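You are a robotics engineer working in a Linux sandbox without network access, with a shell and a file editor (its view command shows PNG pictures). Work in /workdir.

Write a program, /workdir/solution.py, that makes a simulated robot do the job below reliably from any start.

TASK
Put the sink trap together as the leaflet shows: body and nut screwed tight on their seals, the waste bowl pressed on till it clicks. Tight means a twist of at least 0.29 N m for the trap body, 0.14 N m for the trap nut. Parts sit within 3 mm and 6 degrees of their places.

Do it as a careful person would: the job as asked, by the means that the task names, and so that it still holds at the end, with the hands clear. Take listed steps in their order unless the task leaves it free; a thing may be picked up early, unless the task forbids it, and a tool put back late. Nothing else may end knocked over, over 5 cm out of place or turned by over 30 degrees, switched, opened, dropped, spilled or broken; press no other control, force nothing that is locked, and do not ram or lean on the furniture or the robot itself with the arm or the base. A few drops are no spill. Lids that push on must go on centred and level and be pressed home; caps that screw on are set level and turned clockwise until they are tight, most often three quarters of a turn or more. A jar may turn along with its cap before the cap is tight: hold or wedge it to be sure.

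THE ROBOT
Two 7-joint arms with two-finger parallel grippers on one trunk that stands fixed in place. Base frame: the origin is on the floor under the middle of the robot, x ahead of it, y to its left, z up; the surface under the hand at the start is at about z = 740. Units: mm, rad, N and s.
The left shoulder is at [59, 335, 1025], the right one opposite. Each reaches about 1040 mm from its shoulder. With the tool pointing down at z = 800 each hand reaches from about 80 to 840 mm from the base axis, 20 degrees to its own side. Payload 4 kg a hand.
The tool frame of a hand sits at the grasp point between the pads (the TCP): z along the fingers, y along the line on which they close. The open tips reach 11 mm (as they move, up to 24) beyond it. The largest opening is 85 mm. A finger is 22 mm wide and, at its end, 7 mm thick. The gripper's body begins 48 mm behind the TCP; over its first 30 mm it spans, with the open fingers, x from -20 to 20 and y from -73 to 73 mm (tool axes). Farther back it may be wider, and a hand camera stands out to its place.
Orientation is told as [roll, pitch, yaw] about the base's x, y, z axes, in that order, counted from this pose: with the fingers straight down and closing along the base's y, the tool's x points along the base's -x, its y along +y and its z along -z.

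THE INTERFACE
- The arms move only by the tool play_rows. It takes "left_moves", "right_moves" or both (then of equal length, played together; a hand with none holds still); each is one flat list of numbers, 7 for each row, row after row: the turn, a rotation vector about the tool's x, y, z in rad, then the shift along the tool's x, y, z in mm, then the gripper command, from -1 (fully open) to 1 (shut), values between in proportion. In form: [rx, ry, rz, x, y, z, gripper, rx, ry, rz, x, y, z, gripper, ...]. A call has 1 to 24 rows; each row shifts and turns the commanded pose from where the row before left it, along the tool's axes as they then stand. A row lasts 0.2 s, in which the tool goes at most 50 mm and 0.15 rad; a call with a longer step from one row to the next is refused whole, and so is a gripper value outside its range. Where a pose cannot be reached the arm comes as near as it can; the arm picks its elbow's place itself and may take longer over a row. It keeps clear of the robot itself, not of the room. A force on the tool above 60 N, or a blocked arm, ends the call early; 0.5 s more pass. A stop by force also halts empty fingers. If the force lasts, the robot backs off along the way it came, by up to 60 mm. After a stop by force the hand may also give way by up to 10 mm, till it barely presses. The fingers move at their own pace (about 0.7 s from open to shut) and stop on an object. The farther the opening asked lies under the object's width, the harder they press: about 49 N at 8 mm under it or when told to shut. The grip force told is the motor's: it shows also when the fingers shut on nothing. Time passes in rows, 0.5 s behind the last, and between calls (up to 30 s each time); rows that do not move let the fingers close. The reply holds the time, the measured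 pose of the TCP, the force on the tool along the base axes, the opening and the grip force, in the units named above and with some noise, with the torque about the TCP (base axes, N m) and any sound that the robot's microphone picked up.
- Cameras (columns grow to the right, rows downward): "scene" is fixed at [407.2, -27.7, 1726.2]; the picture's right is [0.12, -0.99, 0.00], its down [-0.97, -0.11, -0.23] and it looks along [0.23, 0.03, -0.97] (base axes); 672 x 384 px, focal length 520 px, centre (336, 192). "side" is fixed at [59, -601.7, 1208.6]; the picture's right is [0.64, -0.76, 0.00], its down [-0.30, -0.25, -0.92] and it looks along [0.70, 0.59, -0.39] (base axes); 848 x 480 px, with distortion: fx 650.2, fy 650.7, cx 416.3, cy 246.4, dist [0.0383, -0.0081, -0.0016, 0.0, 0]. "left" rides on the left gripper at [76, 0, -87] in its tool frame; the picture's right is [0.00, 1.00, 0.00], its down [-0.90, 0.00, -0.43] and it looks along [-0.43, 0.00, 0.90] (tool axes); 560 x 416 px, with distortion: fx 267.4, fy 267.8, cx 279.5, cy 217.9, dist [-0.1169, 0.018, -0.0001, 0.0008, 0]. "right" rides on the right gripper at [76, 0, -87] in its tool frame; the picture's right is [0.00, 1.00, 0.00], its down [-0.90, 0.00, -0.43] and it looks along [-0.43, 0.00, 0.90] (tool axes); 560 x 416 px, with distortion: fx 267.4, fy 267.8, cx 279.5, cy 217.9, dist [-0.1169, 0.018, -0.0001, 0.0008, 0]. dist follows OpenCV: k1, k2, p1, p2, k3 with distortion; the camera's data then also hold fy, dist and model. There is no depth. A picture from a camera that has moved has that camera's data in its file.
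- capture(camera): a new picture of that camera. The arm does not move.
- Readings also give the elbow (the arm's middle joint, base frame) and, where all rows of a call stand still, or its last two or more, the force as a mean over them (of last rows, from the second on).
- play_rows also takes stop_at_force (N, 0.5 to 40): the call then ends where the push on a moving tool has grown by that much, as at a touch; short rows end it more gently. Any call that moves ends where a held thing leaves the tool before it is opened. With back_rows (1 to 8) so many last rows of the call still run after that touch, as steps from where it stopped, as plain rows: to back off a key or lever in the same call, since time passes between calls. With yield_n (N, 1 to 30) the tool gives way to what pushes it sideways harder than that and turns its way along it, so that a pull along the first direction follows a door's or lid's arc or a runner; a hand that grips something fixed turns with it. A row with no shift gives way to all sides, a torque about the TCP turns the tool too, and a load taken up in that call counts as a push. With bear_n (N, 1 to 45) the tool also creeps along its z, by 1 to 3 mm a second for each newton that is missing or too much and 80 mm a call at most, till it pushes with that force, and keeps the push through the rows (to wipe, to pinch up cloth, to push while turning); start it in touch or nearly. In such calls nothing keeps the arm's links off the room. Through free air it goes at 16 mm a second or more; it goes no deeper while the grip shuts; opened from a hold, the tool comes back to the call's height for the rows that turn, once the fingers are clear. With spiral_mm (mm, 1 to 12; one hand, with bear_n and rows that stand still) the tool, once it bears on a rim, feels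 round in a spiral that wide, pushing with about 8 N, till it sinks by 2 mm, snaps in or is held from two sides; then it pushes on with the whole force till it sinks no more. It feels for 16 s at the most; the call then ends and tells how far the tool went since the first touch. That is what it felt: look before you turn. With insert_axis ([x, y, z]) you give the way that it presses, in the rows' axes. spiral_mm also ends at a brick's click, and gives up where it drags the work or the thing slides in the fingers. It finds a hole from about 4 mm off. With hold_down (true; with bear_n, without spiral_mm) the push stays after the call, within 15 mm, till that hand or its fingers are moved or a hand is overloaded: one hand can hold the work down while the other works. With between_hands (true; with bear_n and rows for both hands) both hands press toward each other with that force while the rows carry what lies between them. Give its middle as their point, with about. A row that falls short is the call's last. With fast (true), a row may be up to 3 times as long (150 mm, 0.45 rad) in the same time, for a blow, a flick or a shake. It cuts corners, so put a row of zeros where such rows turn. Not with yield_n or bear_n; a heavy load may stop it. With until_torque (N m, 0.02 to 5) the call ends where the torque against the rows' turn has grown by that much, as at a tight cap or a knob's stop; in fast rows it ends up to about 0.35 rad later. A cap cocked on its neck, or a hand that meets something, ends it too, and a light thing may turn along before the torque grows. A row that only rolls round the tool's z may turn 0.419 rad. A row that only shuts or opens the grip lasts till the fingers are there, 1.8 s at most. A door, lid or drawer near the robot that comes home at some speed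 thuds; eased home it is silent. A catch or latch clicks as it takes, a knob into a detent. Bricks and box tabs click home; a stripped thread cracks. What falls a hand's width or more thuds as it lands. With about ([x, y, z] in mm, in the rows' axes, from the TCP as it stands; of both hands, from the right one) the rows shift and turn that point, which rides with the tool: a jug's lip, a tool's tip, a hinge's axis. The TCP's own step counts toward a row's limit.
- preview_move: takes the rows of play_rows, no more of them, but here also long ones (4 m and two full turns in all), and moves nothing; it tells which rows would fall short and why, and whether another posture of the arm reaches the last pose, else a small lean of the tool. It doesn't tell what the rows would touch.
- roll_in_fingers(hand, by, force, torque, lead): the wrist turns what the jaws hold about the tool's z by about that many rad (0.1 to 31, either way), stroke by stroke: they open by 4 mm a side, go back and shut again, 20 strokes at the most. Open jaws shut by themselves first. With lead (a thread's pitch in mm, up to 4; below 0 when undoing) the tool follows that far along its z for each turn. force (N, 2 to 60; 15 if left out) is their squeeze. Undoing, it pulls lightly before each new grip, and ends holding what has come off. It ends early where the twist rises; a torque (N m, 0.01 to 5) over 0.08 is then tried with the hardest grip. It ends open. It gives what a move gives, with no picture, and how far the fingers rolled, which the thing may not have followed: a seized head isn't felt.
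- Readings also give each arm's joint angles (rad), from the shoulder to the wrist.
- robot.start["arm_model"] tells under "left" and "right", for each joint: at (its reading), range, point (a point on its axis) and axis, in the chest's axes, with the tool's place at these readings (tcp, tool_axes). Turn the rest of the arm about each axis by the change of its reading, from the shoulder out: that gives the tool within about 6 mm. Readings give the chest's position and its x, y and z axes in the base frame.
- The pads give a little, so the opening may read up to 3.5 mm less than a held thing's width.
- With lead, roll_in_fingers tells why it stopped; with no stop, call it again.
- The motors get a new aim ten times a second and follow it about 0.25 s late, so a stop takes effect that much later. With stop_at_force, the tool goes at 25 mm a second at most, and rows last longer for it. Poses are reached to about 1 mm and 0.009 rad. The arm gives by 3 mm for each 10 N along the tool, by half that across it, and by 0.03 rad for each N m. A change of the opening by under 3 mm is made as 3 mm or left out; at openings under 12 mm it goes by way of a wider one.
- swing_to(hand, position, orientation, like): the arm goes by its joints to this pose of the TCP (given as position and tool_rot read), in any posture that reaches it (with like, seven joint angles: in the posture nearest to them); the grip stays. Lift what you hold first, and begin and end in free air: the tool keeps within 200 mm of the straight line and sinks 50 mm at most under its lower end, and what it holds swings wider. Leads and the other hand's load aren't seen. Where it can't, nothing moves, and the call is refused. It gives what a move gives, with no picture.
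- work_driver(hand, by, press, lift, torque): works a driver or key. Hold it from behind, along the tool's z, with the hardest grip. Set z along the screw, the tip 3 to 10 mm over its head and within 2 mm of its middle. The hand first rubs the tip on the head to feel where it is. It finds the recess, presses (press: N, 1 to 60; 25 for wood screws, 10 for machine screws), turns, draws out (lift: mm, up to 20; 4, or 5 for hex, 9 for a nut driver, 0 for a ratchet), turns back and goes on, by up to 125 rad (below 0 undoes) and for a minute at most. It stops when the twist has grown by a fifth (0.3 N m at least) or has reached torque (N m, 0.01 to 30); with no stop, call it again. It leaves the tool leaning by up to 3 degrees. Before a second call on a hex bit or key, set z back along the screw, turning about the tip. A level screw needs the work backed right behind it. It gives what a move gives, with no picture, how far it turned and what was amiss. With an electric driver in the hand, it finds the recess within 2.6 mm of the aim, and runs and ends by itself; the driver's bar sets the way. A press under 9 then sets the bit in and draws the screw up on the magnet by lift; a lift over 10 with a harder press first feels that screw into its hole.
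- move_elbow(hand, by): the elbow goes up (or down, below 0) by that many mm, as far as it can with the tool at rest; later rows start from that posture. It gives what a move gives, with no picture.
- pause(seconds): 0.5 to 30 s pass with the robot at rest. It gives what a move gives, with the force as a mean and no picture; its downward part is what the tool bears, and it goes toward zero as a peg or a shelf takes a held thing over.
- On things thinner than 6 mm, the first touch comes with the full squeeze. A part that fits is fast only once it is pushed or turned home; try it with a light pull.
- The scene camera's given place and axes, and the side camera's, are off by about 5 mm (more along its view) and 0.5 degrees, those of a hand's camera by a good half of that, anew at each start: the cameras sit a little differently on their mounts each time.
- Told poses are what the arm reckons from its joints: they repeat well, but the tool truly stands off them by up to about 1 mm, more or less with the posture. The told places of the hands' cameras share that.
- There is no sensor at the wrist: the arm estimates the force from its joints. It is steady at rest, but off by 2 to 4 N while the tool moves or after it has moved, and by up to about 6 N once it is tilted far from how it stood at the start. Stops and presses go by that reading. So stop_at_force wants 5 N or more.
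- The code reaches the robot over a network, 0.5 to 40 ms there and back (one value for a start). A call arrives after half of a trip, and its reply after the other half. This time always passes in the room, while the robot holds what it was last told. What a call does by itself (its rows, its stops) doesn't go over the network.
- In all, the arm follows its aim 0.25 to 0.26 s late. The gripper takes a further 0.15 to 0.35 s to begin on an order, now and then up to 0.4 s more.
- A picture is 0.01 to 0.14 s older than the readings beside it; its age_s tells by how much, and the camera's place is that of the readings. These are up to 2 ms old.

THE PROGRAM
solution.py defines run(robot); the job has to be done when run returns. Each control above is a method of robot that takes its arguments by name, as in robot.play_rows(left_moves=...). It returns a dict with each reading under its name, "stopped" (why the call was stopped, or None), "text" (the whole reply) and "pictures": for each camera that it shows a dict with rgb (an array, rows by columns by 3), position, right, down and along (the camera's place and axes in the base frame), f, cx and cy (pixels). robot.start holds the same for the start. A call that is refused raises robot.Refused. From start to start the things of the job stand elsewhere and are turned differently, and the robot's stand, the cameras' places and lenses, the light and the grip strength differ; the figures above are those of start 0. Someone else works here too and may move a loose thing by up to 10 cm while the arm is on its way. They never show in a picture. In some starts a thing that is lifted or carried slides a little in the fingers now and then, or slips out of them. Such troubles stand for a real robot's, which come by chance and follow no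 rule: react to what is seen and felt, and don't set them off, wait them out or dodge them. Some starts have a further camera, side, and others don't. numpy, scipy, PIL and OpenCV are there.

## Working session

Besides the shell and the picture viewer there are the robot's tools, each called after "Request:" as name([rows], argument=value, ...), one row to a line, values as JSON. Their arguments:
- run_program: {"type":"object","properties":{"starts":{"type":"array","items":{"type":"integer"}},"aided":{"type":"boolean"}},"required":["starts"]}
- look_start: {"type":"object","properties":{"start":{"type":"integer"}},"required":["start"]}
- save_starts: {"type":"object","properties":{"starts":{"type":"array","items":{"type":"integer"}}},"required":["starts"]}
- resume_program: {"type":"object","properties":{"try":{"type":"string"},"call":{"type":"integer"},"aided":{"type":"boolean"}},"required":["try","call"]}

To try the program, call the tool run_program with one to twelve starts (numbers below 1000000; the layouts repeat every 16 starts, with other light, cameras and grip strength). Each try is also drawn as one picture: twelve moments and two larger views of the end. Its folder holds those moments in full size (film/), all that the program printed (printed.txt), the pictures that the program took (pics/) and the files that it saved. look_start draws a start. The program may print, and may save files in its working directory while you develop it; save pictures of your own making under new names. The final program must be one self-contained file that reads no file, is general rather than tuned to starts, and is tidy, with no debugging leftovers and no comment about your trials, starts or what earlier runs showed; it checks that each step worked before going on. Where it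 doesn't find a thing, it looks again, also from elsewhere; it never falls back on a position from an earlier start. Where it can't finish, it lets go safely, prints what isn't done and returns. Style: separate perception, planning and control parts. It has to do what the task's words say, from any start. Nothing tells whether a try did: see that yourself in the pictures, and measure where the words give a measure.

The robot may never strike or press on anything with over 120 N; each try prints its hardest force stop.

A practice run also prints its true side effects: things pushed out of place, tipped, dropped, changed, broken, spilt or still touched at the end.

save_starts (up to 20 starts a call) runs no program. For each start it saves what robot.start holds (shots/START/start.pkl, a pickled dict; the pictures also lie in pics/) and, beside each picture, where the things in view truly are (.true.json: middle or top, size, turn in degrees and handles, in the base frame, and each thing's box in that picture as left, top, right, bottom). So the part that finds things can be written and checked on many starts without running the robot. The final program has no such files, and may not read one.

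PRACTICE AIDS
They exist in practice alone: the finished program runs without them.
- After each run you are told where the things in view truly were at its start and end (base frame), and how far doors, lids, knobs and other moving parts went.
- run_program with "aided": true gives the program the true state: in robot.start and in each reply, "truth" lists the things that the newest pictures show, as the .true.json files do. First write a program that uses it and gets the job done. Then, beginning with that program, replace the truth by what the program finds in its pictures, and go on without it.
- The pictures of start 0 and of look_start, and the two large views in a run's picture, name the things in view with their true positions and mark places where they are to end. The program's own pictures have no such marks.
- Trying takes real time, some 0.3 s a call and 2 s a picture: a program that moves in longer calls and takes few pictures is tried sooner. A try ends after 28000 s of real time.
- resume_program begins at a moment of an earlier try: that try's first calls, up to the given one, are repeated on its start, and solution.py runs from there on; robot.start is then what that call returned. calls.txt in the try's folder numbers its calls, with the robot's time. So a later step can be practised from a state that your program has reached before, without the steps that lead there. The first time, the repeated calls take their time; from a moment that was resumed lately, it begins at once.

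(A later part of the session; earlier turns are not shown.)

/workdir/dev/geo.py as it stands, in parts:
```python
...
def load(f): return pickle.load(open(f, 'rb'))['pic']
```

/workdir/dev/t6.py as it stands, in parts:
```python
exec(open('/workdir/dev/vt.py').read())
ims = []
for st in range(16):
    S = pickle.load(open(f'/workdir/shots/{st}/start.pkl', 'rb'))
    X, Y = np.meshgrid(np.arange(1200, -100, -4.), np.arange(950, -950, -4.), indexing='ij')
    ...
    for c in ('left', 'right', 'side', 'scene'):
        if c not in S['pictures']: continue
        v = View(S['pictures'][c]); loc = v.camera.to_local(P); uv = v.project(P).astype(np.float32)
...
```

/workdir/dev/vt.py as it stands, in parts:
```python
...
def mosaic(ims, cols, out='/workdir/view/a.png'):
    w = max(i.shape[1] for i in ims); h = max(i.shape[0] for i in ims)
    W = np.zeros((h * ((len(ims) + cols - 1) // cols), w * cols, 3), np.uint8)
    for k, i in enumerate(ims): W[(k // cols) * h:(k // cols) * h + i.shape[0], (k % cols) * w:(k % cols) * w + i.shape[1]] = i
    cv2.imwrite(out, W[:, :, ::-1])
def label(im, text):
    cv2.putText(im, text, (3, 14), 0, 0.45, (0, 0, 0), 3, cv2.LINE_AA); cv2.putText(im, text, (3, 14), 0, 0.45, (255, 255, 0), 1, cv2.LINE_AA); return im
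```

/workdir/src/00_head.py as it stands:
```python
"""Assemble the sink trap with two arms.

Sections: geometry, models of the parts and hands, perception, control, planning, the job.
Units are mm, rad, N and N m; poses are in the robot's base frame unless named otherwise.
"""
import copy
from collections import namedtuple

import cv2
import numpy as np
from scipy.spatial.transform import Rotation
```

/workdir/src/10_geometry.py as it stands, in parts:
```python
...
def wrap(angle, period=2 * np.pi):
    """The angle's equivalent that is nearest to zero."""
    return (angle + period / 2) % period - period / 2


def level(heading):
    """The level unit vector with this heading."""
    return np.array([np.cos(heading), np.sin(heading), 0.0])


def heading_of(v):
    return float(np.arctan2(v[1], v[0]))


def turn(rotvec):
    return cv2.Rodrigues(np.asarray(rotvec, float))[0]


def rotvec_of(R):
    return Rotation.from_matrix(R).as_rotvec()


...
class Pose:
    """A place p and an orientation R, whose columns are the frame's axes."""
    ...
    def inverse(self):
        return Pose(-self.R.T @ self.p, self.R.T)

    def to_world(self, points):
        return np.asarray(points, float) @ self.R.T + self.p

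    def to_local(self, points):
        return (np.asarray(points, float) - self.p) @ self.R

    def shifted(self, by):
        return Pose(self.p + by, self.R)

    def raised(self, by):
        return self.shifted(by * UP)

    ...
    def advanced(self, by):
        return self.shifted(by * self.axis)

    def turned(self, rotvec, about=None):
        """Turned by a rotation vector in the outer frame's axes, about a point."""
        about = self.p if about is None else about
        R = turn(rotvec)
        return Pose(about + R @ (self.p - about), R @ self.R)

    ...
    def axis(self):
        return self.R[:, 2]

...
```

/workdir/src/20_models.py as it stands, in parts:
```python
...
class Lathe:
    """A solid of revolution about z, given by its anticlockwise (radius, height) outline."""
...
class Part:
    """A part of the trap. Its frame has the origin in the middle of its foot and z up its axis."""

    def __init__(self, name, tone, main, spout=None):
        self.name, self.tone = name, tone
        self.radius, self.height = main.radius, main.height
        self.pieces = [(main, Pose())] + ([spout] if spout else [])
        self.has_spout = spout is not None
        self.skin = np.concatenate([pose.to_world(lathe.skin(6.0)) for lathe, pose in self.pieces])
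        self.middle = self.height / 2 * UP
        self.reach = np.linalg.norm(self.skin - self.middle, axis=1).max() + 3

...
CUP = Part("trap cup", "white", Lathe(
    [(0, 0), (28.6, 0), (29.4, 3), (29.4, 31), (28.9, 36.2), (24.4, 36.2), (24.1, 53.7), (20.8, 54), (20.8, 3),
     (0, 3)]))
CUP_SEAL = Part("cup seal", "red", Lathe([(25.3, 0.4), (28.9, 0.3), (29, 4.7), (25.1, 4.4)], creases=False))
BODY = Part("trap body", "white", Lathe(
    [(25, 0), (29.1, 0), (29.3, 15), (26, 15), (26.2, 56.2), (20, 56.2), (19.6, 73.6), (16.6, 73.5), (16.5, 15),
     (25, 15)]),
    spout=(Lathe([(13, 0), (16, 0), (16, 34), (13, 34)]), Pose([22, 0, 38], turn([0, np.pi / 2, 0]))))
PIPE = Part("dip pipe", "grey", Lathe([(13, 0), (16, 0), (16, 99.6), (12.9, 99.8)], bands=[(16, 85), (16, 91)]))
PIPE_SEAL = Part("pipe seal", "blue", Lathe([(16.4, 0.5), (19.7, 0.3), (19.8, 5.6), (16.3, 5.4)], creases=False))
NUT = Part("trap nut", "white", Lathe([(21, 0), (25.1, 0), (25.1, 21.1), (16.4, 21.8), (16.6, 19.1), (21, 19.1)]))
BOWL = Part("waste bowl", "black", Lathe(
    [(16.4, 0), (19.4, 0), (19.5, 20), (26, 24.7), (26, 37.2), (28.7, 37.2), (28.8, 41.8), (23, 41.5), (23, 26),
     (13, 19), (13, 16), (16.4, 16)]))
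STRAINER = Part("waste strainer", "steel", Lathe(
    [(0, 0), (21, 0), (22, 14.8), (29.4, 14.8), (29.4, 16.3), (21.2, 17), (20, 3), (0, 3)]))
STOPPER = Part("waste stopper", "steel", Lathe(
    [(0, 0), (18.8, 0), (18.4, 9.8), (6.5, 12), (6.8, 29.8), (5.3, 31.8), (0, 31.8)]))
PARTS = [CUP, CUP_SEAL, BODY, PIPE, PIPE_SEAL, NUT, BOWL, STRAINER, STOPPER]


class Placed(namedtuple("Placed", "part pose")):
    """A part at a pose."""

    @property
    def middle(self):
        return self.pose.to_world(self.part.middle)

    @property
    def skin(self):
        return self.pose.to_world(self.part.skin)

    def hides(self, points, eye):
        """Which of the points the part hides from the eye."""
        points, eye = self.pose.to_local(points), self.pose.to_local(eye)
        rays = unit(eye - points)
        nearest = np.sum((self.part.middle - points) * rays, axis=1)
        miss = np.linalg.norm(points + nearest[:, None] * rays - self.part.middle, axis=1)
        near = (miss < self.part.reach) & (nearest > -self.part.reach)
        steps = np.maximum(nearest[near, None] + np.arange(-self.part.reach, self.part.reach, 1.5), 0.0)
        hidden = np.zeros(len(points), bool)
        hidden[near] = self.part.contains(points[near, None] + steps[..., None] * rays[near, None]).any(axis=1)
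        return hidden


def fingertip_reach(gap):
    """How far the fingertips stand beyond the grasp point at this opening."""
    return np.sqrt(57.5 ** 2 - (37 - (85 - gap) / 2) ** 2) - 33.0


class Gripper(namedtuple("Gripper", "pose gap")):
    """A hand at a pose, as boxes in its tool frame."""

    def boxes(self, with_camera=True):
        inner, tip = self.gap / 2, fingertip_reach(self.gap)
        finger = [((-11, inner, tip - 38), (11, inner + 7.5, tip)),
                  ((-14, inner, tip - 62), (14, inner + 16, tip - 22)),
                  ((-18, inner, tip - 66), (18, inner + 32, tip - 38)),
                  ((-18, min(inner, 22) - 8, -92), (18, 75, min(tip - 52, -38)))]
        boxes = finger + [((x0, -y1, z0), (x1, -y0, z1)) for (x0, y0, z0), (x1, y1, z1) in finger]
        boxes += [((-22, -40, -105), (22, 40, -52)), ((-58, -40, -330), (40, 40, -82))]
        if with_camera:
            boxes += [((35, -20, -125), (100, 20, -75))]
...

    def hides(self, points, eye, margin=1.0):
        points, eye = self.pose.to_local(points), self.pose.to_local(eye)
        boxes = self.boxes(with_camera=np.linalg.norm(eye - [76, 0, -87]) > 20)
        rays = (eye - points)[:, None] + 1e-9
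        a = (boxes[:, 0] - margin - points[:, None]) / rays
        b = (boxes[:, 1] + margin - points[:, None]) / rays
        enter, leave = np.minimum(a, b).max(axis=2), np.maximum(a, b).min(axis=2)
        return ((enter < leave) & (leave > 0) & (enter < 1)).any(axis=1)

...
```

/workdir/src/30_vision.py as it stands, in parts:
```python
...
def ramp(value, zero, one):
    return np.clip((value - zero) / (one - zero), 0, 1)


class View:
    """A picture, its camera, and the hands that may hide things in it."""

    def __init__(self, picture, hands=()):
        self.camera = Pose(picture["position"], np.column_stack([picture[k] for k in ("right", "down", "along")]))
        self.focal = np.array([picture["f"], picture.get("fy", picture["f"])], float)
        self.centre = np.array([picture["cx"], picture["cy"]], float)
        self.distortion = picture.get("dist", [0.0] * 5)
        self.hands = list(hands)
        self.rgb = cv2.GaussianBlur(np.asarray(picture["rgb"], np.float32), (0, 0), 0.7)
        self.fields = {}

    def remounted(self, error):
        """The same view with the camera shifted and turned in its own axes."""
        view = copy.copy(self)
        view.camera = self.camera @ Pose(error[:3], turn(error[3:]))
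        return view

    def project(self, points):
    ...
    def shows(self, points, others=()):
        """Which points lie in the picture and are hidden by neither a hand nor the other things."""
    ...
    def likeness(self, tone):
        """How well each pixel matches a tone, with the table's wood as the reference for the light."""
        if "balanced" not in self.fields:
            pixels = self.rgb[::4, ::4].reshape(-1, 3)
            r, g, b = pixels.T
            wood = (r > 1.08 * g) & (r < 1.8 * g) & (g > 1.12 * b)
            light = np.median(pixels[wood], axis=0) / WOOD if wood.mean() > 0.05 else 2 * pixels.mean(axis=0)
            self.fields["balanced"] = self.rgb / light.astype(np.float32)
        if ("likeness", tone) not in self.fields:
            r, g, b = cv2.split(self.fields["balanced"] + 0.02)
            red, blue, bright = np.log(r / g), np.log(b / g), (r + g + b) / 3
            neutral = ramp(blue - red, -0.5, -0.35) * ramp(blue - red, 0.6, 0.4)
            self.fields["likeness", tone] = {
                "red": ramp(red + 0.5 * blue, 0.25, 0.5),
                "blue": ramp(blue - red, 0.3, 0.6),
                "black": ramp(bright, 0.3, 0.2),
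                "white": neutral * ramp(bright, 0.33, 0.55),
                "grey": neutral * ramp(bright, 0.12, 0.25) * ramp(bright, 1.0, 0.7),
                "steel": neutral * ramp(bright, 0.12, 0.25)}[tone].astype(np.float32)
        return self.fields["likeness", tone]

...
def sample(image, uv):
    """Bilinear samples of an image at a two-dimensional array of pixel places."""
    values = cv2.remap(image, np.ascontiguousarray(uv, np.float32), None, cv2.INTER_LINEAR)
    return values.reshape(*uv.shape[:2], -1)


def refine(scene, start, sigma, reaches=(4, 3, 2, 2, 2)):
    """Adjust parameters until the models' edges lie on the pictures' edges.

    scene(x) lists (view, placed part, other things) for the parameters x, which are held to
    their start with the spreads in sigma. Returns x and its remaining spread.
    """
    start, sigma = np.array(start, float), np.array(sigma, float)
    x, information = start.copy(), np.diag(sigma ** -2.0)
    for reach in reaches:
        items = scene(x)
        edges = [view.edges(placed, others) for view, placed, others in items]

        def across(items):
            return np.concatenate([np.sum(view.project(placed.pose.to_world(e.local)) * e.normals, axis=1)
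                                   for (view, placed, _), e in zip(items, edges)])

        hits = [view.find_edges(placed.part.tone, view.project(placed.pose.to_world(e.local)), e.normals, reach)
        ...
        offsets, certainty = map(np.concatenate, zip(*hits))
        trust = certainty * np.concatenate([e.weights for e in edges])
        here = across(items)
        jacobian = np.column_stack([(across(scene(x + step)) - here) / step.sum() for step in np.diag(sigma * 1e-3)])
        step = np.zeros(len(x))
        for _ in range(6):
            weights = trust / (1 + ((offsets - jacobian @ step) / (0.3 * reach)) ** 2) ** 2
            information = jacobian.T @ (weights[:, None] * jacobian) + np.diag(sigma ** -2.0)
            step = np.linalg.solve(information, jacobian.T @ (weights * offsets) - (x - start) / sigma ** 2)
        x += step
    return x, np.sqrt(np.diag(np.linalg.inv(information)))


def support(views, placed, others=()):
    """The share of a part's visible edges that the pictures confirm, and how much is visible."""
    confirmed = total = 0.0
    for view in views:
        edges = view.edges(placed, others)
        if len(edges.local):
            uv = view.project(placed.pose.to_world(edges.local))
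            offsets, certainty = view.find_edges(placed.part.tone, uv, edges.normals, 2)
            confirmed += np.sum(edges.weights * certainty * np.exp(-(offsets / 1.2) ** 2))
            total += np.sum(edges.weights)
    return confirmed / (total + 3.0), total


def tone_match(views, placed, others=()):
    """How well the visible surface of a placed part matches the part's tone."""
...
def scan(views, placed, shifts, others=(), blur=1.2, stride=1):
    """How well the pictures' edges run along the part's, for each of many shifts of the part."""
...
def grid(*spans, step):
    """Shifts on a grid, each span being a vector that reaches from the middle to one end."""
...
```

View /workdir/view/a.png

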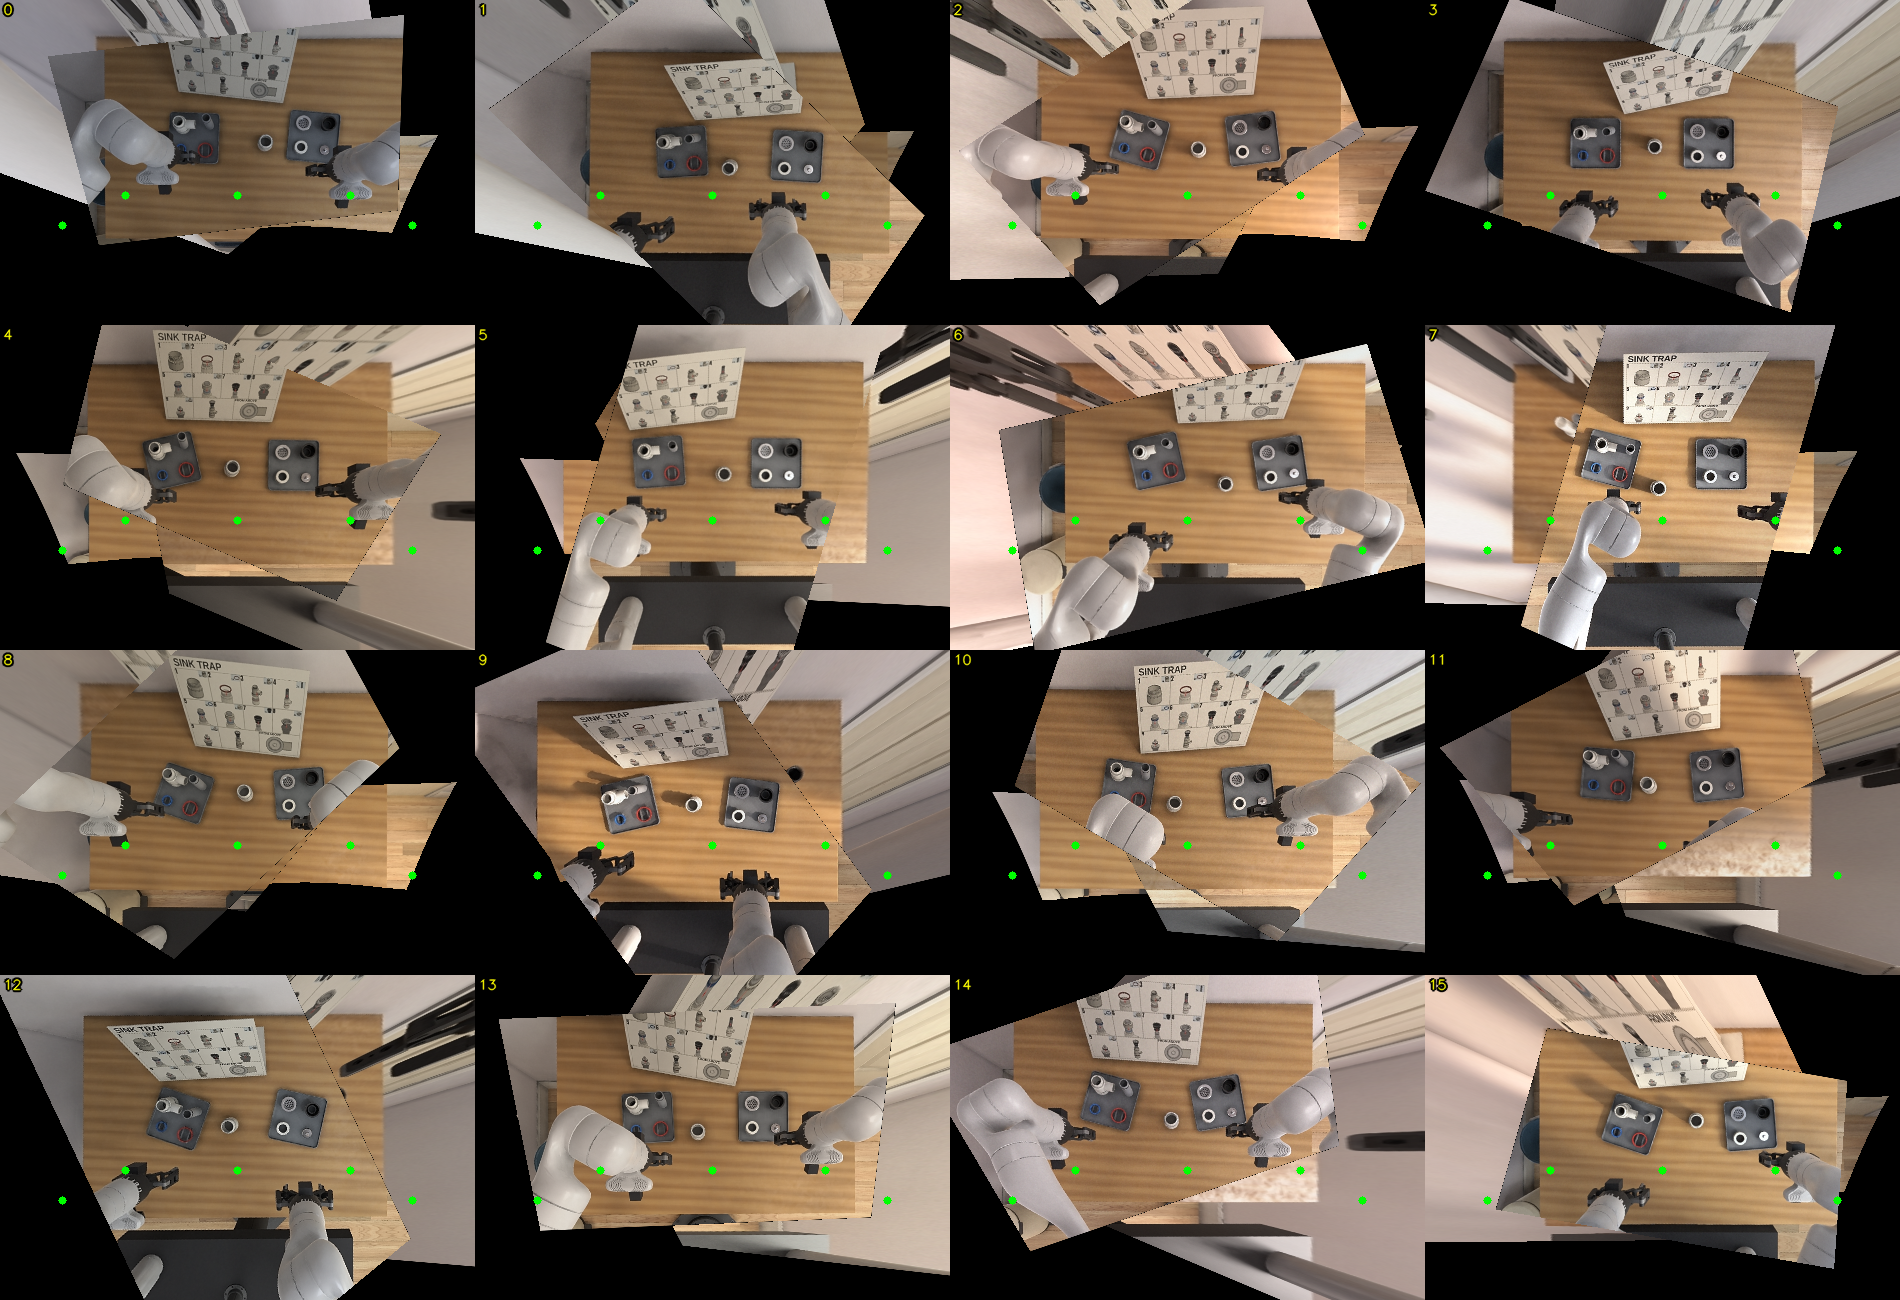

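```bash
cd /workdir; cat > dev/t7.py <<'EOF'
exec(open('/workdir/dev/vt.py').read())
ims = []
for st in (3, 13, 6, 1):
    S = pickle.load(open(f'/workdir/shots/{st}/start.pkl', 'rb'))
    for z in (0, 740):
        X, Y = np.meshgrid(np.arange(1400, -400, -4.), np.arange(1700, -100, -4.), indexing='ij')
        v = View(S['pictures']['scene']); uv = v.project(np.dstack([X, Y, 0 * X + z])).astype(np.float32)
        im = cv2.remap(S['pictures']['scene']['rgb'], uv, None, cv2.INTER_LINEAR)
        for y in range(0, 1700, 200): cv2.line(im, (int((1700 - y) / 4), 430), (int((1700 - y) / 4), 20), (0, 255, 0), 1); cv2.putText(im, str(y), (int((1700 - y) / 4) - 14, 445), 0, 0.35, (255, 255, 0))
        ims.append(label(im, f'{st} z{z}'))
mosaic(ims, 4)
EOF
python3 dev/t7.py
```

```text
(no output)
```

View /workdir/view/a.png

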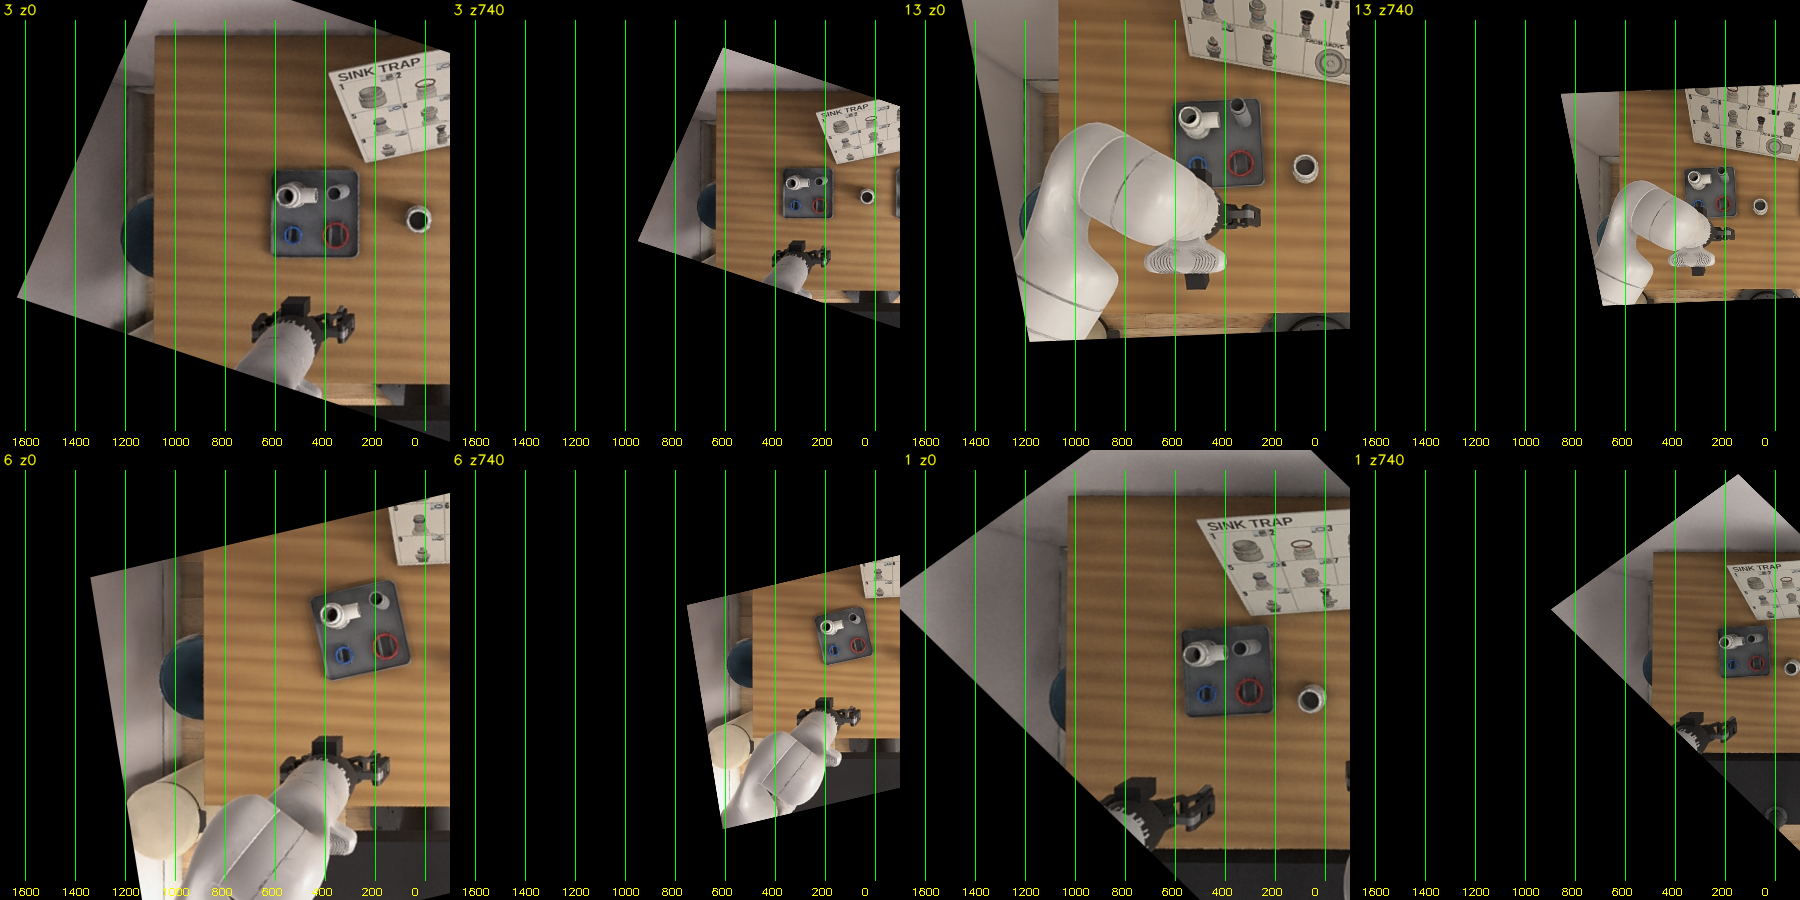

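```bash
cd /workdir; python3 - <<'EOF'
s = open('src/00_head.py').read()
s = s.replace("import copy\nfrom collections import namedtuple\n", "import copy\nimport re\nfrom collections import namedtuple\nfrom functools import lru_cache\n")
open('src/00_head.py', 'w').write(s)

s = open('src/20_models.py').read()
s = s.replace('''    def __init__(self, name, tone, main, spout=None):
        self.name, self.tone = name, tone
        self.radius, self.height = main.radius, main.height
        self.pieces = [(main, Pose())] + ([spout] if spout else [])
        self.has_spout = spout is not None
        self.skin = np.concatenate([pose.to_world(lathe.skin(6.0)) for lathe, pose in self.pieces])
''', '''    def __init__(self, name, tone, main, extras=()):
        self.name, self.tone = name, tone
        self.pieces = [(main, Pose()), *extras]
        self.has_spout = any(pose.tilt > 1 for _, pose in self.pieces)
        self.radius = main.radius
        self.height = max(pose.p[2] + lathe.height for lathe, pose in self.pieces if pose.tilt < 1)
        self.skin = np.concatenate([pose.to_world(lathe.skin(6.0)) for lathe, pose in self.pieces])
''')
s = s.replace('''    spout=(Lathe([(13, 0), (16, 0), (16, 34), (13, 34)]), Pose([22, 0, 38], turn([0, np.pi / 2, 0]))))''', '''    extras=[(Lathe([(13, 0), (16, 0), (16, 34), (13, 34)]), Pose([22, 0, 38], turn([0, np.pi / 2, 0])))])''')
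s = s.replace('''NUT, BOWL, STRAINER, STOPPER]
''', '''NUT, BOWL, STRAINER, STOPPER]
SEALS = (CUP_SEAL, PIPE_SEAL)

# Height of each part's foot above the table in the finished trap.
SEAT = {CUP: 0.0, CUP_SEAL: 36.2, BODY: 41.0, PIPE: 71.0, PIPE_SEAL: 115.0, NUT: 103.2, BOWL: 155.0,
        STRAINER: 183.0, STOPPER: 186.0}


@lru_cache(maxsize=None)
def assembly(parts):
    """The first parts of the trap, put together, as one part."""
    pieces = [(lathe, pose.raised(SEAT[part])) for part in parts for lathe, pose in part.pieces]
    return Part("trap", "any", pieces[0][0], pieces[1:])
''')
s = s.replace('''        return hidden


def fingertip''', '''        return hidden

    def clearance(self, points):
        """The distance from the cylinders round the part's pieces to the nearest of the points."""
        nearest = 1e9
        for lathe, pose in self.part.pieces:
            local = (self.pose @ pose).to_local(points)
            across = np.maximum(np.hypot(local[:, 0], local[:, 1]) - lathe.radius, 0)
            along = np.maximum(np.abs(local[:, 2] - lathe.height / 2) - lathe.height / 2, 0)
            nearest = np.hypot(across, along).min(initial=nearest)
        return float(nearest)

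    def seen_from(self, frame):
        return Placed(self.part, frame.inverse() @ self.pose)

    def carried_by(self, frame):
        return Placed(self.part, frame @ self.pose)


def fingertip''')
s = s.replace('''    def hides(self, points, eye, margin=1.0):''', '''    @property
    def skin(self):
        shares = np.array(np.meshgrid(*[np.linspace(0, 1, 4)] * 3)).reshape(3, -1).T
        return self.pose.to_world(np.concatenate([low + shares * (high - low) for low, high in self.boxes()]))

    def hides(self, points, eye, margin=1.0):''')
open('src/20_models.py', 'w').write(s)

s = open('src/30_vision.py').read()
s = s.replace('''    def __init__(self, picture, hands=()):''', '''    def __init__(self, picture, hands=(), slack=2.0):''').replace('''        self.hands = list(hands)
''', '''        self.hands, self.slack = list(hands), slack
''').replace('''"""A picture, its camera, and the hands that may hide things in it."""''', '''"""A picture, its camera (whose place may be off by about slack), and the hands in it."""''')
s = s.replace('''"steel": neutral * ramp(bright, 0.12, 0.25)}[tone]''', '''"steel": neutral * ramp(bright, 0.12, 0.25),
                "any": ramp(blue - red, -0.55, -0.4)}[tone]''')
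open('src/30_vision.py', 'w').write(s)
EOF
cat > src/35_find.py <<'EOF'

# ======================================================================================
# Perception: finding and measuring parts
# ======================================================================================

Sighting = namedtuple("Sighting", "placed score")
NO_SHIFT = np.zeros((1, 3))


def spun(placed, angle):
    return Placed(placed.part, placed.pose.turned(angle * placed.pose.axis))


def nudged(placed, x, frame):
    """The part shifted by x[:3] and tipped by x[3:5] in a frame, and spun by x[5] about its axis."""
    pose = spun(placed, x[5]).pose.turned(frame.R @ [x[3], x[4], 0.0], frame.p)
    return Placed(placed.part, pose.shifted(frame.R @ x[:3]))


def spin_freedom(part):
    return 0.2 if part.has_spout else 1e-4


def rate(views, placed, others):
    """A sighting of a placed part, scored by its edges and its tone."""
    edges = support(views, placed, others)
    return Sighting(placed, edges * ramp(tone_match(views, placed, others), 0.15, 0.55))


def fit(views, things, sigma, others=(), reaches=(4, 3, 2, 2)):
    """Sightings of the parts that things(x) places, with x and the cameras' places fitted."""
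    count = len(sigma)

    def cameras(x):
        return [view.remounted([*shift, 0, 0, 0]) for view, shift in zip(views, x[count:].reshape(-1, 3))]

    def with_others(x):
        placed = things(x[:count])
        return [(one, [*others, *(rest for rest in placed if rest is not one)]) for one in placed]

    sigma = [*sigma, *np.repeat([view.slack for view in views], 3)]
    x = refine(lambda x: [(view, *thing) for view in cameras(x) for thing in with_others(x)], sigma, reaches)
    return [rate(cameras(x), *thing) for thing in with_others(x)]


def best_of(views, guesses, shifts, others=(), penalty=0.0):
    """The best fitting of several guesses at each of many shifts; later guesses pay a penalty each."""
    best, best_score = None, -np.inf
    for rank, guess in enumerate(guesses):
        scores = scan(views, guess, shifts, others) - penalty * rank
        if scores.max() > best_score:
            best, best_score = Placed(guess.part, guess.pose.shifted(shifts[np.argmax(scores)])), scores.max()
    return best


def with_spout_found(views, placed, others=()):
    if not placed.part.has_spout:
        return placed
    spout = Placed(Part("spout", "any", *spout_pieces(placed.part)), placed.pose)
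    angles = np.linspace(-np.pi, np.pi, 60, endpoint=False)
    scores = [scan(views, spun(spout, angle), NO_SHIFT, others)[0] for angle in angles]
    return spun(placed, angles[np.argmax(scores)])


def spout_pieces(part):
    """The piece that carries the spout and the spout, which is all that shows how the part is turned."""
    index = next(i for i, (_, pose) in enumerate(part.pieces) if pose.tilt > 1)
    return part.pieces[0][0], part.pieces[max(index - 1, 1):index + 1]


def measure(views, guess, others=(), lift=3.0):
    """Fit a resting part: free on its support and within about lift of its height."""
    frame = Pose(guess.pose.p)
    sigma = [4, 4, lift, 1e-4, 1e-4, spin_freedom(guess.part)]
    return fit(views, lambda x: [nudged(guess, x, frame)], sigma, others)[0]


def find_near(views, guess, others=(), reach=15.0, lift=3.0):
    """A sighting of a resting part within reach of a guess."""
    rough = best_of(views, [guess], grid([reach, 0, 0], [0, reach, 0], step=1.5), others)
    return measure(views, with_spout_found(views, rough, others), others, lift)


def overlaps(part, middles, others):
    """Which of these middles would put the part inside one of the other placed parts."""
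    inside = np.zeros(len(middles), bool)
    for other in others:
        inside |= np.linalg.norm((middles - other.middle)[:, :2], axis=1) < 0.8 * other.part.radius + 0.5 * part.radius
    return inside


def search(views, model, bounds, others=(), keep=5, cell=20.0):
    """Sightings, best first, of a part that rests like the model within bounds (x0, x1, y0, y1)."""
    shifts = grid([cell, 0, 0], [0, cell, 0], step=2.0)
    probes = model.skin[::max(1, len(model.skin) // 40)] - model.pose.p * [1, 1, 0]
    peaks = []
    for x in np.arange(bounds[0] + cell, bounds[1] + cell, 2 * cell):
        for y in np.arange(bounds[2] + cell, bounds[3] + cell, 2 * cell):
            placed = Placed(model.part, Pose([x, y, model.pose.p[2]], model.pose.R))
            seeing = [view for view in views if view.shows(probes + [x, y, 0]).mean() > 0.6]
            seeing = sorted(seeing, key=lambda view: np.linalg.norm(view.camera.p - placed.middle))[:2]
            if not seeing:
                continue
            tones = np.mean([sample(view.likeness(model.part.tone),
                                    view.project(probes + [x, y, 0] + shifts[:, None])).mean(axis=(1, 2))
                             for view in seeing], axis=0)
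            likely = (tones > 0.3) & ~overlaps(model.part, placed.middle + shifts, others)
            if likely.any():
                scores = scan(seeing, placed, shifts[likely], blur=1.5, stride=2) * ramp(tones[likely], 0.1, 0.6)
                best = np.argmax(scores)
                peaks.append((scores[best], Placed(model.part, placed.pose.shifted(shifts[likely][best])), seeing))
    sightings = []
    for _, placed, seeing in sorted(peaks, key=lambda peak: -peak[0]):
        if len(sightings) < keep and all(np.linalg.norm(placed.middle - s.placed.middle) > 12 for s in sightings):
            sightings.append(measure(seeing, with_spout_found(seeing, placed, others), others))
    return sorted(sightings, key=lambda s: -s.score)


def rough_in_hand(views, held, tool, others=()):
    """Where a held part roughly is, given that it may have slid or swung between the pads."""
    pads = tool.advanced(10.0)
    guesses = [nudged(held, [0, 0, 0, 0, swing, 0], pads) for swing in (0, 0.08, -0.08, 0.18, -0.18, 0.3, -0.3)]
    shifts = grid(6 * tool.R[:, 0], 8 * tool.axis, step=1.0) + 5 * tool.axis
    return best_of(views, guesses, shifts, others, penalty=0.008)


def in_hand_freedom(part):
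    return [2.0, 0.6, 2.0, 0.03 if part in SEALS else 0.008, 0.04, spin_freedom(part)]


def find_in_hand(views, held, tool, others=()):
    rough, pads = rough_in_hand(views, held, tool, others), tool.advanced(10.0)
    return fit(views, lambda x: [nudged(rough, x, pads)], in_hand_freedom(held.part), others)[0]


def find_trap_and_load(views, trap, held, tool):
    """Sightings of the trap and of the part held over it, from one fit so that they agree."""
    held, pads = rough_in_hand(views, held, tool, [trap]), tool.advanced(10.0)
    trap = best_of(views, [trap], grid([8, 0, 0], [0, 8, 0], step=1.0), [held])
    sigma = [3, 3, 0.4, 1e-4, 1e-4, spin_freedom(trap.part)] + in_hand_freedom(held.part)
    return fit(views, lambda x: [nudged(trap, x[:6], Pose(trap.pose.p)), nudged(held, x[6:], pads)], sigma)


def find_trap_and_rider(views, trap, part, highest):
    """Sightings of the trap and of a part that sits on it, up to highest above its seat."""
    trap = best_of(views, [trap], grid([8, 0, 0], [0, 8, 0], step=1.0))
    seated = Placed(part, trap.pose.raised(SEAT[part]))
    guesses = [seated]
    if part in SEALS:
        guesses += [Placed(part, seated.pose.turned(tilt * level(heading), seated.middle))
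                    for tilt in (0.1, 0.2, 0.32) for heading in np.arange(8) * np.pi / 4]
    rider = best_of(views, guesses, np.outer(np.arange(-1.0, highest), UP), [trap], penalty=0.001)
    rider = with_spout_found(views, rider, [trap])
    play, lean = (1.5, 0.08) if part in SEALS else (0.5, 0.02)
    sigma = [3, 3, 0.4, 1e-4, 1e-4, spin_freedom(trap.part), play, play, 3, lean, lean, spin_freedom(part)]

    def things(x):
        return [nudged(trap, x[:6], Pose(trap.pose.p)), nudged(rider, x[6:] + [*x[:3], 0, 0, 0], Pose(rider.middle))]

    return fit(views, things, sigma)


def rail_heading(view, seal):
    """The heading of the rails under a seal, from the edges that show through it."""
    points = seal.pose.p + grid([20, 0, 0], [0, 20, 0], step=1.0)
    points = points[np.linalg.norm(points - seal.pose.p, axis=1) < seal.part.radius - 7]
    grey = view.rgb.mean(axis=2)
    gx, gy = (sample(grey, view.project(points + step)[None]).ravel()
              - sample(grey, view.project(points - step)[None]).ravel() for step in 0.7 * np.eye(3)[:2])
    return 0.5 * np.arctan2(np.sum(2 * gx * gy), np.sum(gx * gx - gy * gy)) + np.pi / 2


def calibrate(views, cup):
    """How a hand's camera sits on its mount, from its views of the standing cup from several sides."""
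    def scene(x):
        return [(view.remounted(x[:6]), Placed(CUP, cup.pose.shifted([x[6], x[7], 0] + shift)), ())
                for view, shift in zip(views, x[8:].reshape(-1, 3))]

    x = refine(scene, [2.0] * 3 + [0.004] * 3 + [3.0] * 2 + [0.2] * 3 * len(views), (12, 9, 6, 4, 3, 2, 2))
    return x[:6], min(support([view], placed) for view, placed, _ in scene(x))

EOF
python3 - <<'EOF'
s = open('/workdir/src/30_vision.py').read()
s = s.replace('''def refine(scene, start, sigma, reaches=(4, 3, 2, 2, 2)):''', '''def refine(scene, sigma, reaches):''')
s = s.replace('''    scene(x) lists (view, placed part, other things) for the parameters x, which are held to
    their start with the spreads in sigma. Returns x and its remaining spread.
    """
    start, sigma = np.array(start, float), np.array(sigma, float)
    x, information = start.copy(), np.diag(sigma ** -2.0)
''', '''    scene(x) lists (view, placed part, other things) for the parameters x, which are held to zero
    with the spreads in sigma. Each round looks for edges within the next of the reaches, in pixels.
    """
    sigma = np.array(sigma, float)
    x = np.zeros(len(sigma))
''').replace("- (x - start) / sigma ** 2)", "- x / sigma ** 2)").replace("    return x, np.sqrt(np.diag(np.linalg.inv(information)))\n", "    return x\n")
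s = s.replace('''confirm, and how much is visible."""''', '''confirm."""''').replace("    return confirmed / (total + 3.0), total", "    return confirmed / (total + 6.0)")
open('/workdir/src/30_vision.py', 'w').write(s)
EOF
cat > src/40_control.py <<'EOF'

# ======================================================================================
# Control
# ======================================================================================

OPEN = 85.0
SHUT = 0.0
MAX_ROWS = 24
ROW_TURN = 0.14
MIRROR = np.array([-1, 1, -1, 1, -1, 1, 1])


class Trouble(Exception):
    """A step went otherwise than planned; it has to be taken up again from what is then seen."""


class Rig:
    """The robot's interface, with its latest readings and the sounds that it has heard."""

    def __init__(self, robot):
        self.robot, self.readings, self.sounds = robot, robot.start, []
        self.left, self.right = Arm(self, "left"), Arm(self, "right")
        self.arms = (self.left, self.right)

    def call(self, control, **arguments):
        try:
            reply = getattr(self.robot, control)(**arguments)
        except self.robot.Refused as refusal:
            raise Trouble(f"{control} was refused: {refusal}") from None
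        if "left_position" in reply:
            self.readings = reply
        self.sounds += re.findall(r"heard: (.*)", reply.get("text", ""))
        return reply

    def other(self, arm):
        return self.right if arm is self.left else self.left


class Arm:
    """One arm, its gripper and its camera."""

    def __init__(self, rig, side):
        self.rig, self.side = rig, side
        self.sign = 1.0 if side == "left" else -1.0
        self.aim = self.pose
        self.opening = self.gap if self.reading("grip_force") < 5 else SHUT
        self.mounting = None
        self.load = None

    def reading(self, name):
        return np.array(self.rig.readings[f"{self.side}_{name}"], float)

    @property
    def pose(self):
        R = Rotation.from_euler("xyz", self.reading("tool_rot")).as_matrix()
        return Pose(self.reading("position"), R @ FINGERS_DOWN)

    @property
    def gap(self):
        return float(self.reading("finger_gap"))

    @property
    def gripper(self):
        return Gripper(self.pose, min(self.gap, OPEN))

    @property
    def held(self):
        return self.load.carried_by(self.pose)

    @property
    def points_down(self):
        return self.pose.axis[2] < -0.6

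    def yaw_of(self, pose):
        """A downward pose's yaw, counted within the range that this wrist can roll through."""
        middle = 2.35 * self.sign
        return middle + wrap(heading_of(pose.R[:, 1]) - np.pi / 2 - middle)

    def look(self, slack=0.1):
        picture = self.rig.call("capture", camera=self.side)["pictures"][self.side]
        hands = [arm.gripper for arm in self.rig.arms]
        if self.mounting is None:
            return View(picture, hands)
        return View(picture, hands, slack).remounted(self.mounting)

    def play(self, steps, **options):
        """Play steps, each a pose in the frame of the one before. Returns why it stopped, if it did."""
        command = 1 - 2 * self.opening / OPEN
        rows = [round(float(v), 6) for step in steps for v in (*rotvec_of(step.R), *step.p, command)]
        reply = self.rig.call("play_rows", **{f"{self.side}_moves": rows}, **options)
        for step in steps:
            self.aim = self.aim @ step
        self._trim_aim(fully=bool(reply["stopped"]) or "bear_n" in options)
        if "left the tool" in (reply["stopped"] or "") and self.load:
            part, self.load = self.load.part, None
            raise Trouble(f"the {part.name} slipped out of the fingers")
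        if "out of reach" in reply["text"]:
            self.aim = self.pose
            raise Trouble(f"the {self.side} hand does not reach where it should")
        return reply["stopped"]

    def _trim_aim(self, fully):
        """Draw the reckoned aim toward the measured pose, which takes out steady errors."""
        error = self.aim.inverse() @ self.pose
        share = 1.0 if fully else 0.4 if np.linalg.norm(error.p) < 2 else 0.9
        self.aim = self.aim @ Pose(share * error.p, turn(share * rotvec_of(error.R)))

    def line(self, start, goal, speed, eased=True):
        """Steps along a straight line, at up to speed mm a row."""
        downward = max(start.axis[2], goal.axis[2]) < -0.6
        yaw = self.yaw_of(goal) - self.yaw_of(start) if downward else 0.0
        rest = rotvec_of(start.R.T @ turn(-yaw * UP) @ goal.R)
        length = np.linalg.norm(goal.p - start.p)
        count = max(length / speed, (abs(yaw) + np.linalg.norm(rest)) / ROW_TURN)
        count = max(1, int(np.ceil(max(np.pi / 2 * count, np.sqrt(length / speed) * 3) if eased else count)))
        shares = np.linspace(0, 1, count + 1)
        if eased:
            shares = (1 - np.cos(np.pi * shares)) / 2
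        poses = [Pose(start.p + s * (goal.p - start.p), turn(s * yaw * UP) @ start.R @ turn(s * rest)) for s in shares]
        return [a.inverse() @ b for a, b in zip(poses, poses[1:])]

    def move(self, *goals, speed=45.0):
        """Go through free air by way of these poses."""
        steps = [step for a, b in zip((self.aim, *goals), goals) for step in self.line(a, b, speed)]
        for batch in np.array_split(np.arange(len(steps)), np.ceil(len(steps) / MAX_ROWS)):
            stopped = self.play([steps[i] for i in batch])
            if stopped:
                raise Trouble(f"the {self.side} arm was stopped: {stopped}")

    def settle(self, goal, tolerance=0.4, speed=20.0):
        """Go to a pose and correct what is left across the tool's axis."""
        for attempt in range(7):
            self.move(goal.advanced(-0.9 * (attempt % 2)), speed=speed)
            if np.linalg.norm(goal.to_local(self.pose.p)[:2]) < tolerance:
                break

    def feel(self, goal, force=7.0, speed=5.0):
        """Go slowly toward a pose. Returns whether something was touched on the way."""
        speed = max(speed, np.linalg.norm(goal.p - self.aim.p) / (MAX_ROWS - 0.1))
        return bool(self.play(self.line(self.aim, goal, speed, eased=False), stop_at_force=force))

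    def bear(self, force, rows=8, roll=0.0, **options):
        """Push along the tool with this force, rolling clockwise meanwhile. Returns the push reached."""
        self.play([Pose(R=turn(roll / rows * UP))] * rows, bear_n=force, **options)
        return float(-self.reading("wrist_force") @ self.pose.axis)

    def back_off(self, distance):
        """Draw straight back along the tool, which also ends a push."""
        self.move(self.aim.advanced(-distance), speed=20.0)
        self.aim = self.pose

    def roll(self, angle, per_row=0.35, **options):
        """Roll clockwise about the tool's axis."""
        count = max(1, int(np.ceil(abs(angle) / per_row)))
        return self.play([Pose(R=turn(angle / count * UP))] * count, **options)

    def roll_to(self, yaw, per_row=0.35):
        if abs(self.yaw_of(self.aim) - yaw) > 0.02:
            self.roll(self.yaw_of(self.aim) - yaw, per_row)

    def grip(self, opening):
        """Drive the jaws to an opening and return the opening reached."""
        self.opening = float(np.clip(opening, SHUT, OPEN))
        self.play([Pose()])
        return self.gap

    def let_go(self, opening):
        self.load = None
        self.grip(opening)

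    def twist(self):
        """The torque on the hand about the upright, at rest."""
        return float(self.reading("wrist_torque")[2])

    def swing(self, goal, right_posture, left_wrist):
        """Go by the joints to a pose, in a posture given for the right arm and mirrored for the left."""
        like = np.array(right_posture, float)
        if self.side == "left":
            like = np.append((like * [1, 1, 1, 1, 1, 1, 1])[:6], left_wrist)
        orientation = Rotation.from_matrix(goal.R @ FINGERS_DOWN).as_euler("xyz")
        self.rig.call("swing_to", hand=self.side, position=goal.p.tolist(), orientation=orientation.tolist(),
                      like=like.tolist())
        self.aim = self.pose
        if np.linalg.norm(self.aim.p - goal.p) > 15:
            raise Trouble(f"the {self.side} arm did not get to its place")

EOF
python3 - <<'EOF'
import pickle, numpy as np
np.set_printoptions(precision=2, suppress=True)
for st in range(16):
    S = pickle.load(open(f'/workdir/shots/{st}/start.pkl', 'rb')); print(st, S['left_position'], np.array(S['left_joint angles']), S['right_position'], np.array(S['right_joint angles']))
EOF
```

```text
0 [513.9, 175.6, 1032.1] [-0.16  0.55 -0.84  1.34  0.41  1.42  2.48] [480.0, -255.0, 1028.7] [-0.57  0.57 -1.23  1.53  0.55  1.42  2.45]
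1 [450.9, 84.4, 1082.2] [ 0.33  0.39 -0.36  1.28  0.13  1.5   2.47] [487.6, -240.0, 1041.5] [-0.48  0.54 -1.12  1.47  0.48  1.44  2.49]
2 [490.4, 234.5, 1007.6] [-0.21  0.42 -0.64  1.54  0.26  1.27  2.68] [466.8, -278.6, 1095.6] [-0.67  0.5  -1.31  1.41  0.49  1.59  2.54]
3 [500.5, 212.2, 1019.0] [-0.28  0.51 -0.87  1.46  0.39  1.35  2.53] [518.6, -162.2, 1008.0] [-0.08  0.56 -0.72  1.37  0.36  1.35  2.5 ]
4 [472.5, 268.3, 1083.7] [ 2.42 -0.76  1.43  1.47  0.76  1.74  2.26] [491.7, -232.7, 1046.7] [-0.46  0.56 -1.16  1.44  0.52  1.47  2.46]
5 [488.4, 237.2, 1023.2] [-0.13  0.38 -0.49  1.51  0.18  1.29  2.76] [499.8, -214.1, 995.9] [-0.29  0.53 -0.87  1.51  0.41  1.29  2.52]
6 [449.7, 95.6, 1086.7] [ 0.29  0.37 -0.37  1.3   0.13  1.5   2.48] [548.6, -336.4, 1011.9] [ 0.53  0.56  0.92  1.4  -0.44  1.39 -2.74]
7 [510.4, 187.5, 995.7] [-0.04  0.49 -0.54  1.46  0.26  1.26  2.62] [503.7, -204.5, 1048.8] [-0.29  0.54 -0.97  1.36  0.44  1.46  2.49]
8 [503.1, 204.8, 1035.0] [-0.16  0.46 -0.68  1.41  0.29  1.38  2.61] [468.0, -276.4, 1064.6] [-0.68  0.58 -1.38  1.48  0.57  1.54  2.46]
9 [490.3, 233.5, 1047.9] [-0.24  0.4  -0.68  1.44  0.26  1.39  2.69] [439.9, -132.2, 1058.3] [ 0.03  0.36 -0.64  1.46  0.21  1.4   2.46]
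10 [423.2, 179.2, 1070.7] [-0.1   0.26 -0.63  1.53  0.15  1.4   2.59] [505.0, -200.2, 1001.8] [-0.25  0.55 -0.87  1.47  0.42  1.32  2.49]
11 [486.4, 241.3, 1052.6] [-0.12  0.35 -0.46  1.45  0.15  1.38  2.79] [419.0, -189.0, 1101.2] [-0.38  0.31 -1.03  1.46  0.27  1.51  2.5 ]
12 [520.2, 157.2, 1001.4] [ 0.02  0.53 -0.56  1.38  0.29  1.31  2.55] [480.0, -255.6, 1026.8] [-0.56  0.58 -1.22  1.53  0.55  1.42  2.45]
13 [426.4, 171.6, 1078.9] [ 0.06  0.24 -0.45  1.5   0.1   1.43  2.63] [485.6, -245.9, 1028.2] [-0.51  0.56 -1.16  1.51  0.52  1.41  2.46]
14 [512.0, 342.9, 1002.5] [ 0.69  0.57  1.19  1.56 -0.54  1.38 -2.6 ] [518.9, -159.8, 1029.3] [-0.07  0.55 -0.72  1.31  0.35  1.41  2.5 ]
15 [453.8, 69.9, 1057.0] [ 0.36  0.42 -0.35  1.32  0.14  1.43  2.44] [538.7, -370.2, 1019.8] [ 0.48  0.54  0.95  1.42 -0.44  1.41 -2.67]
```

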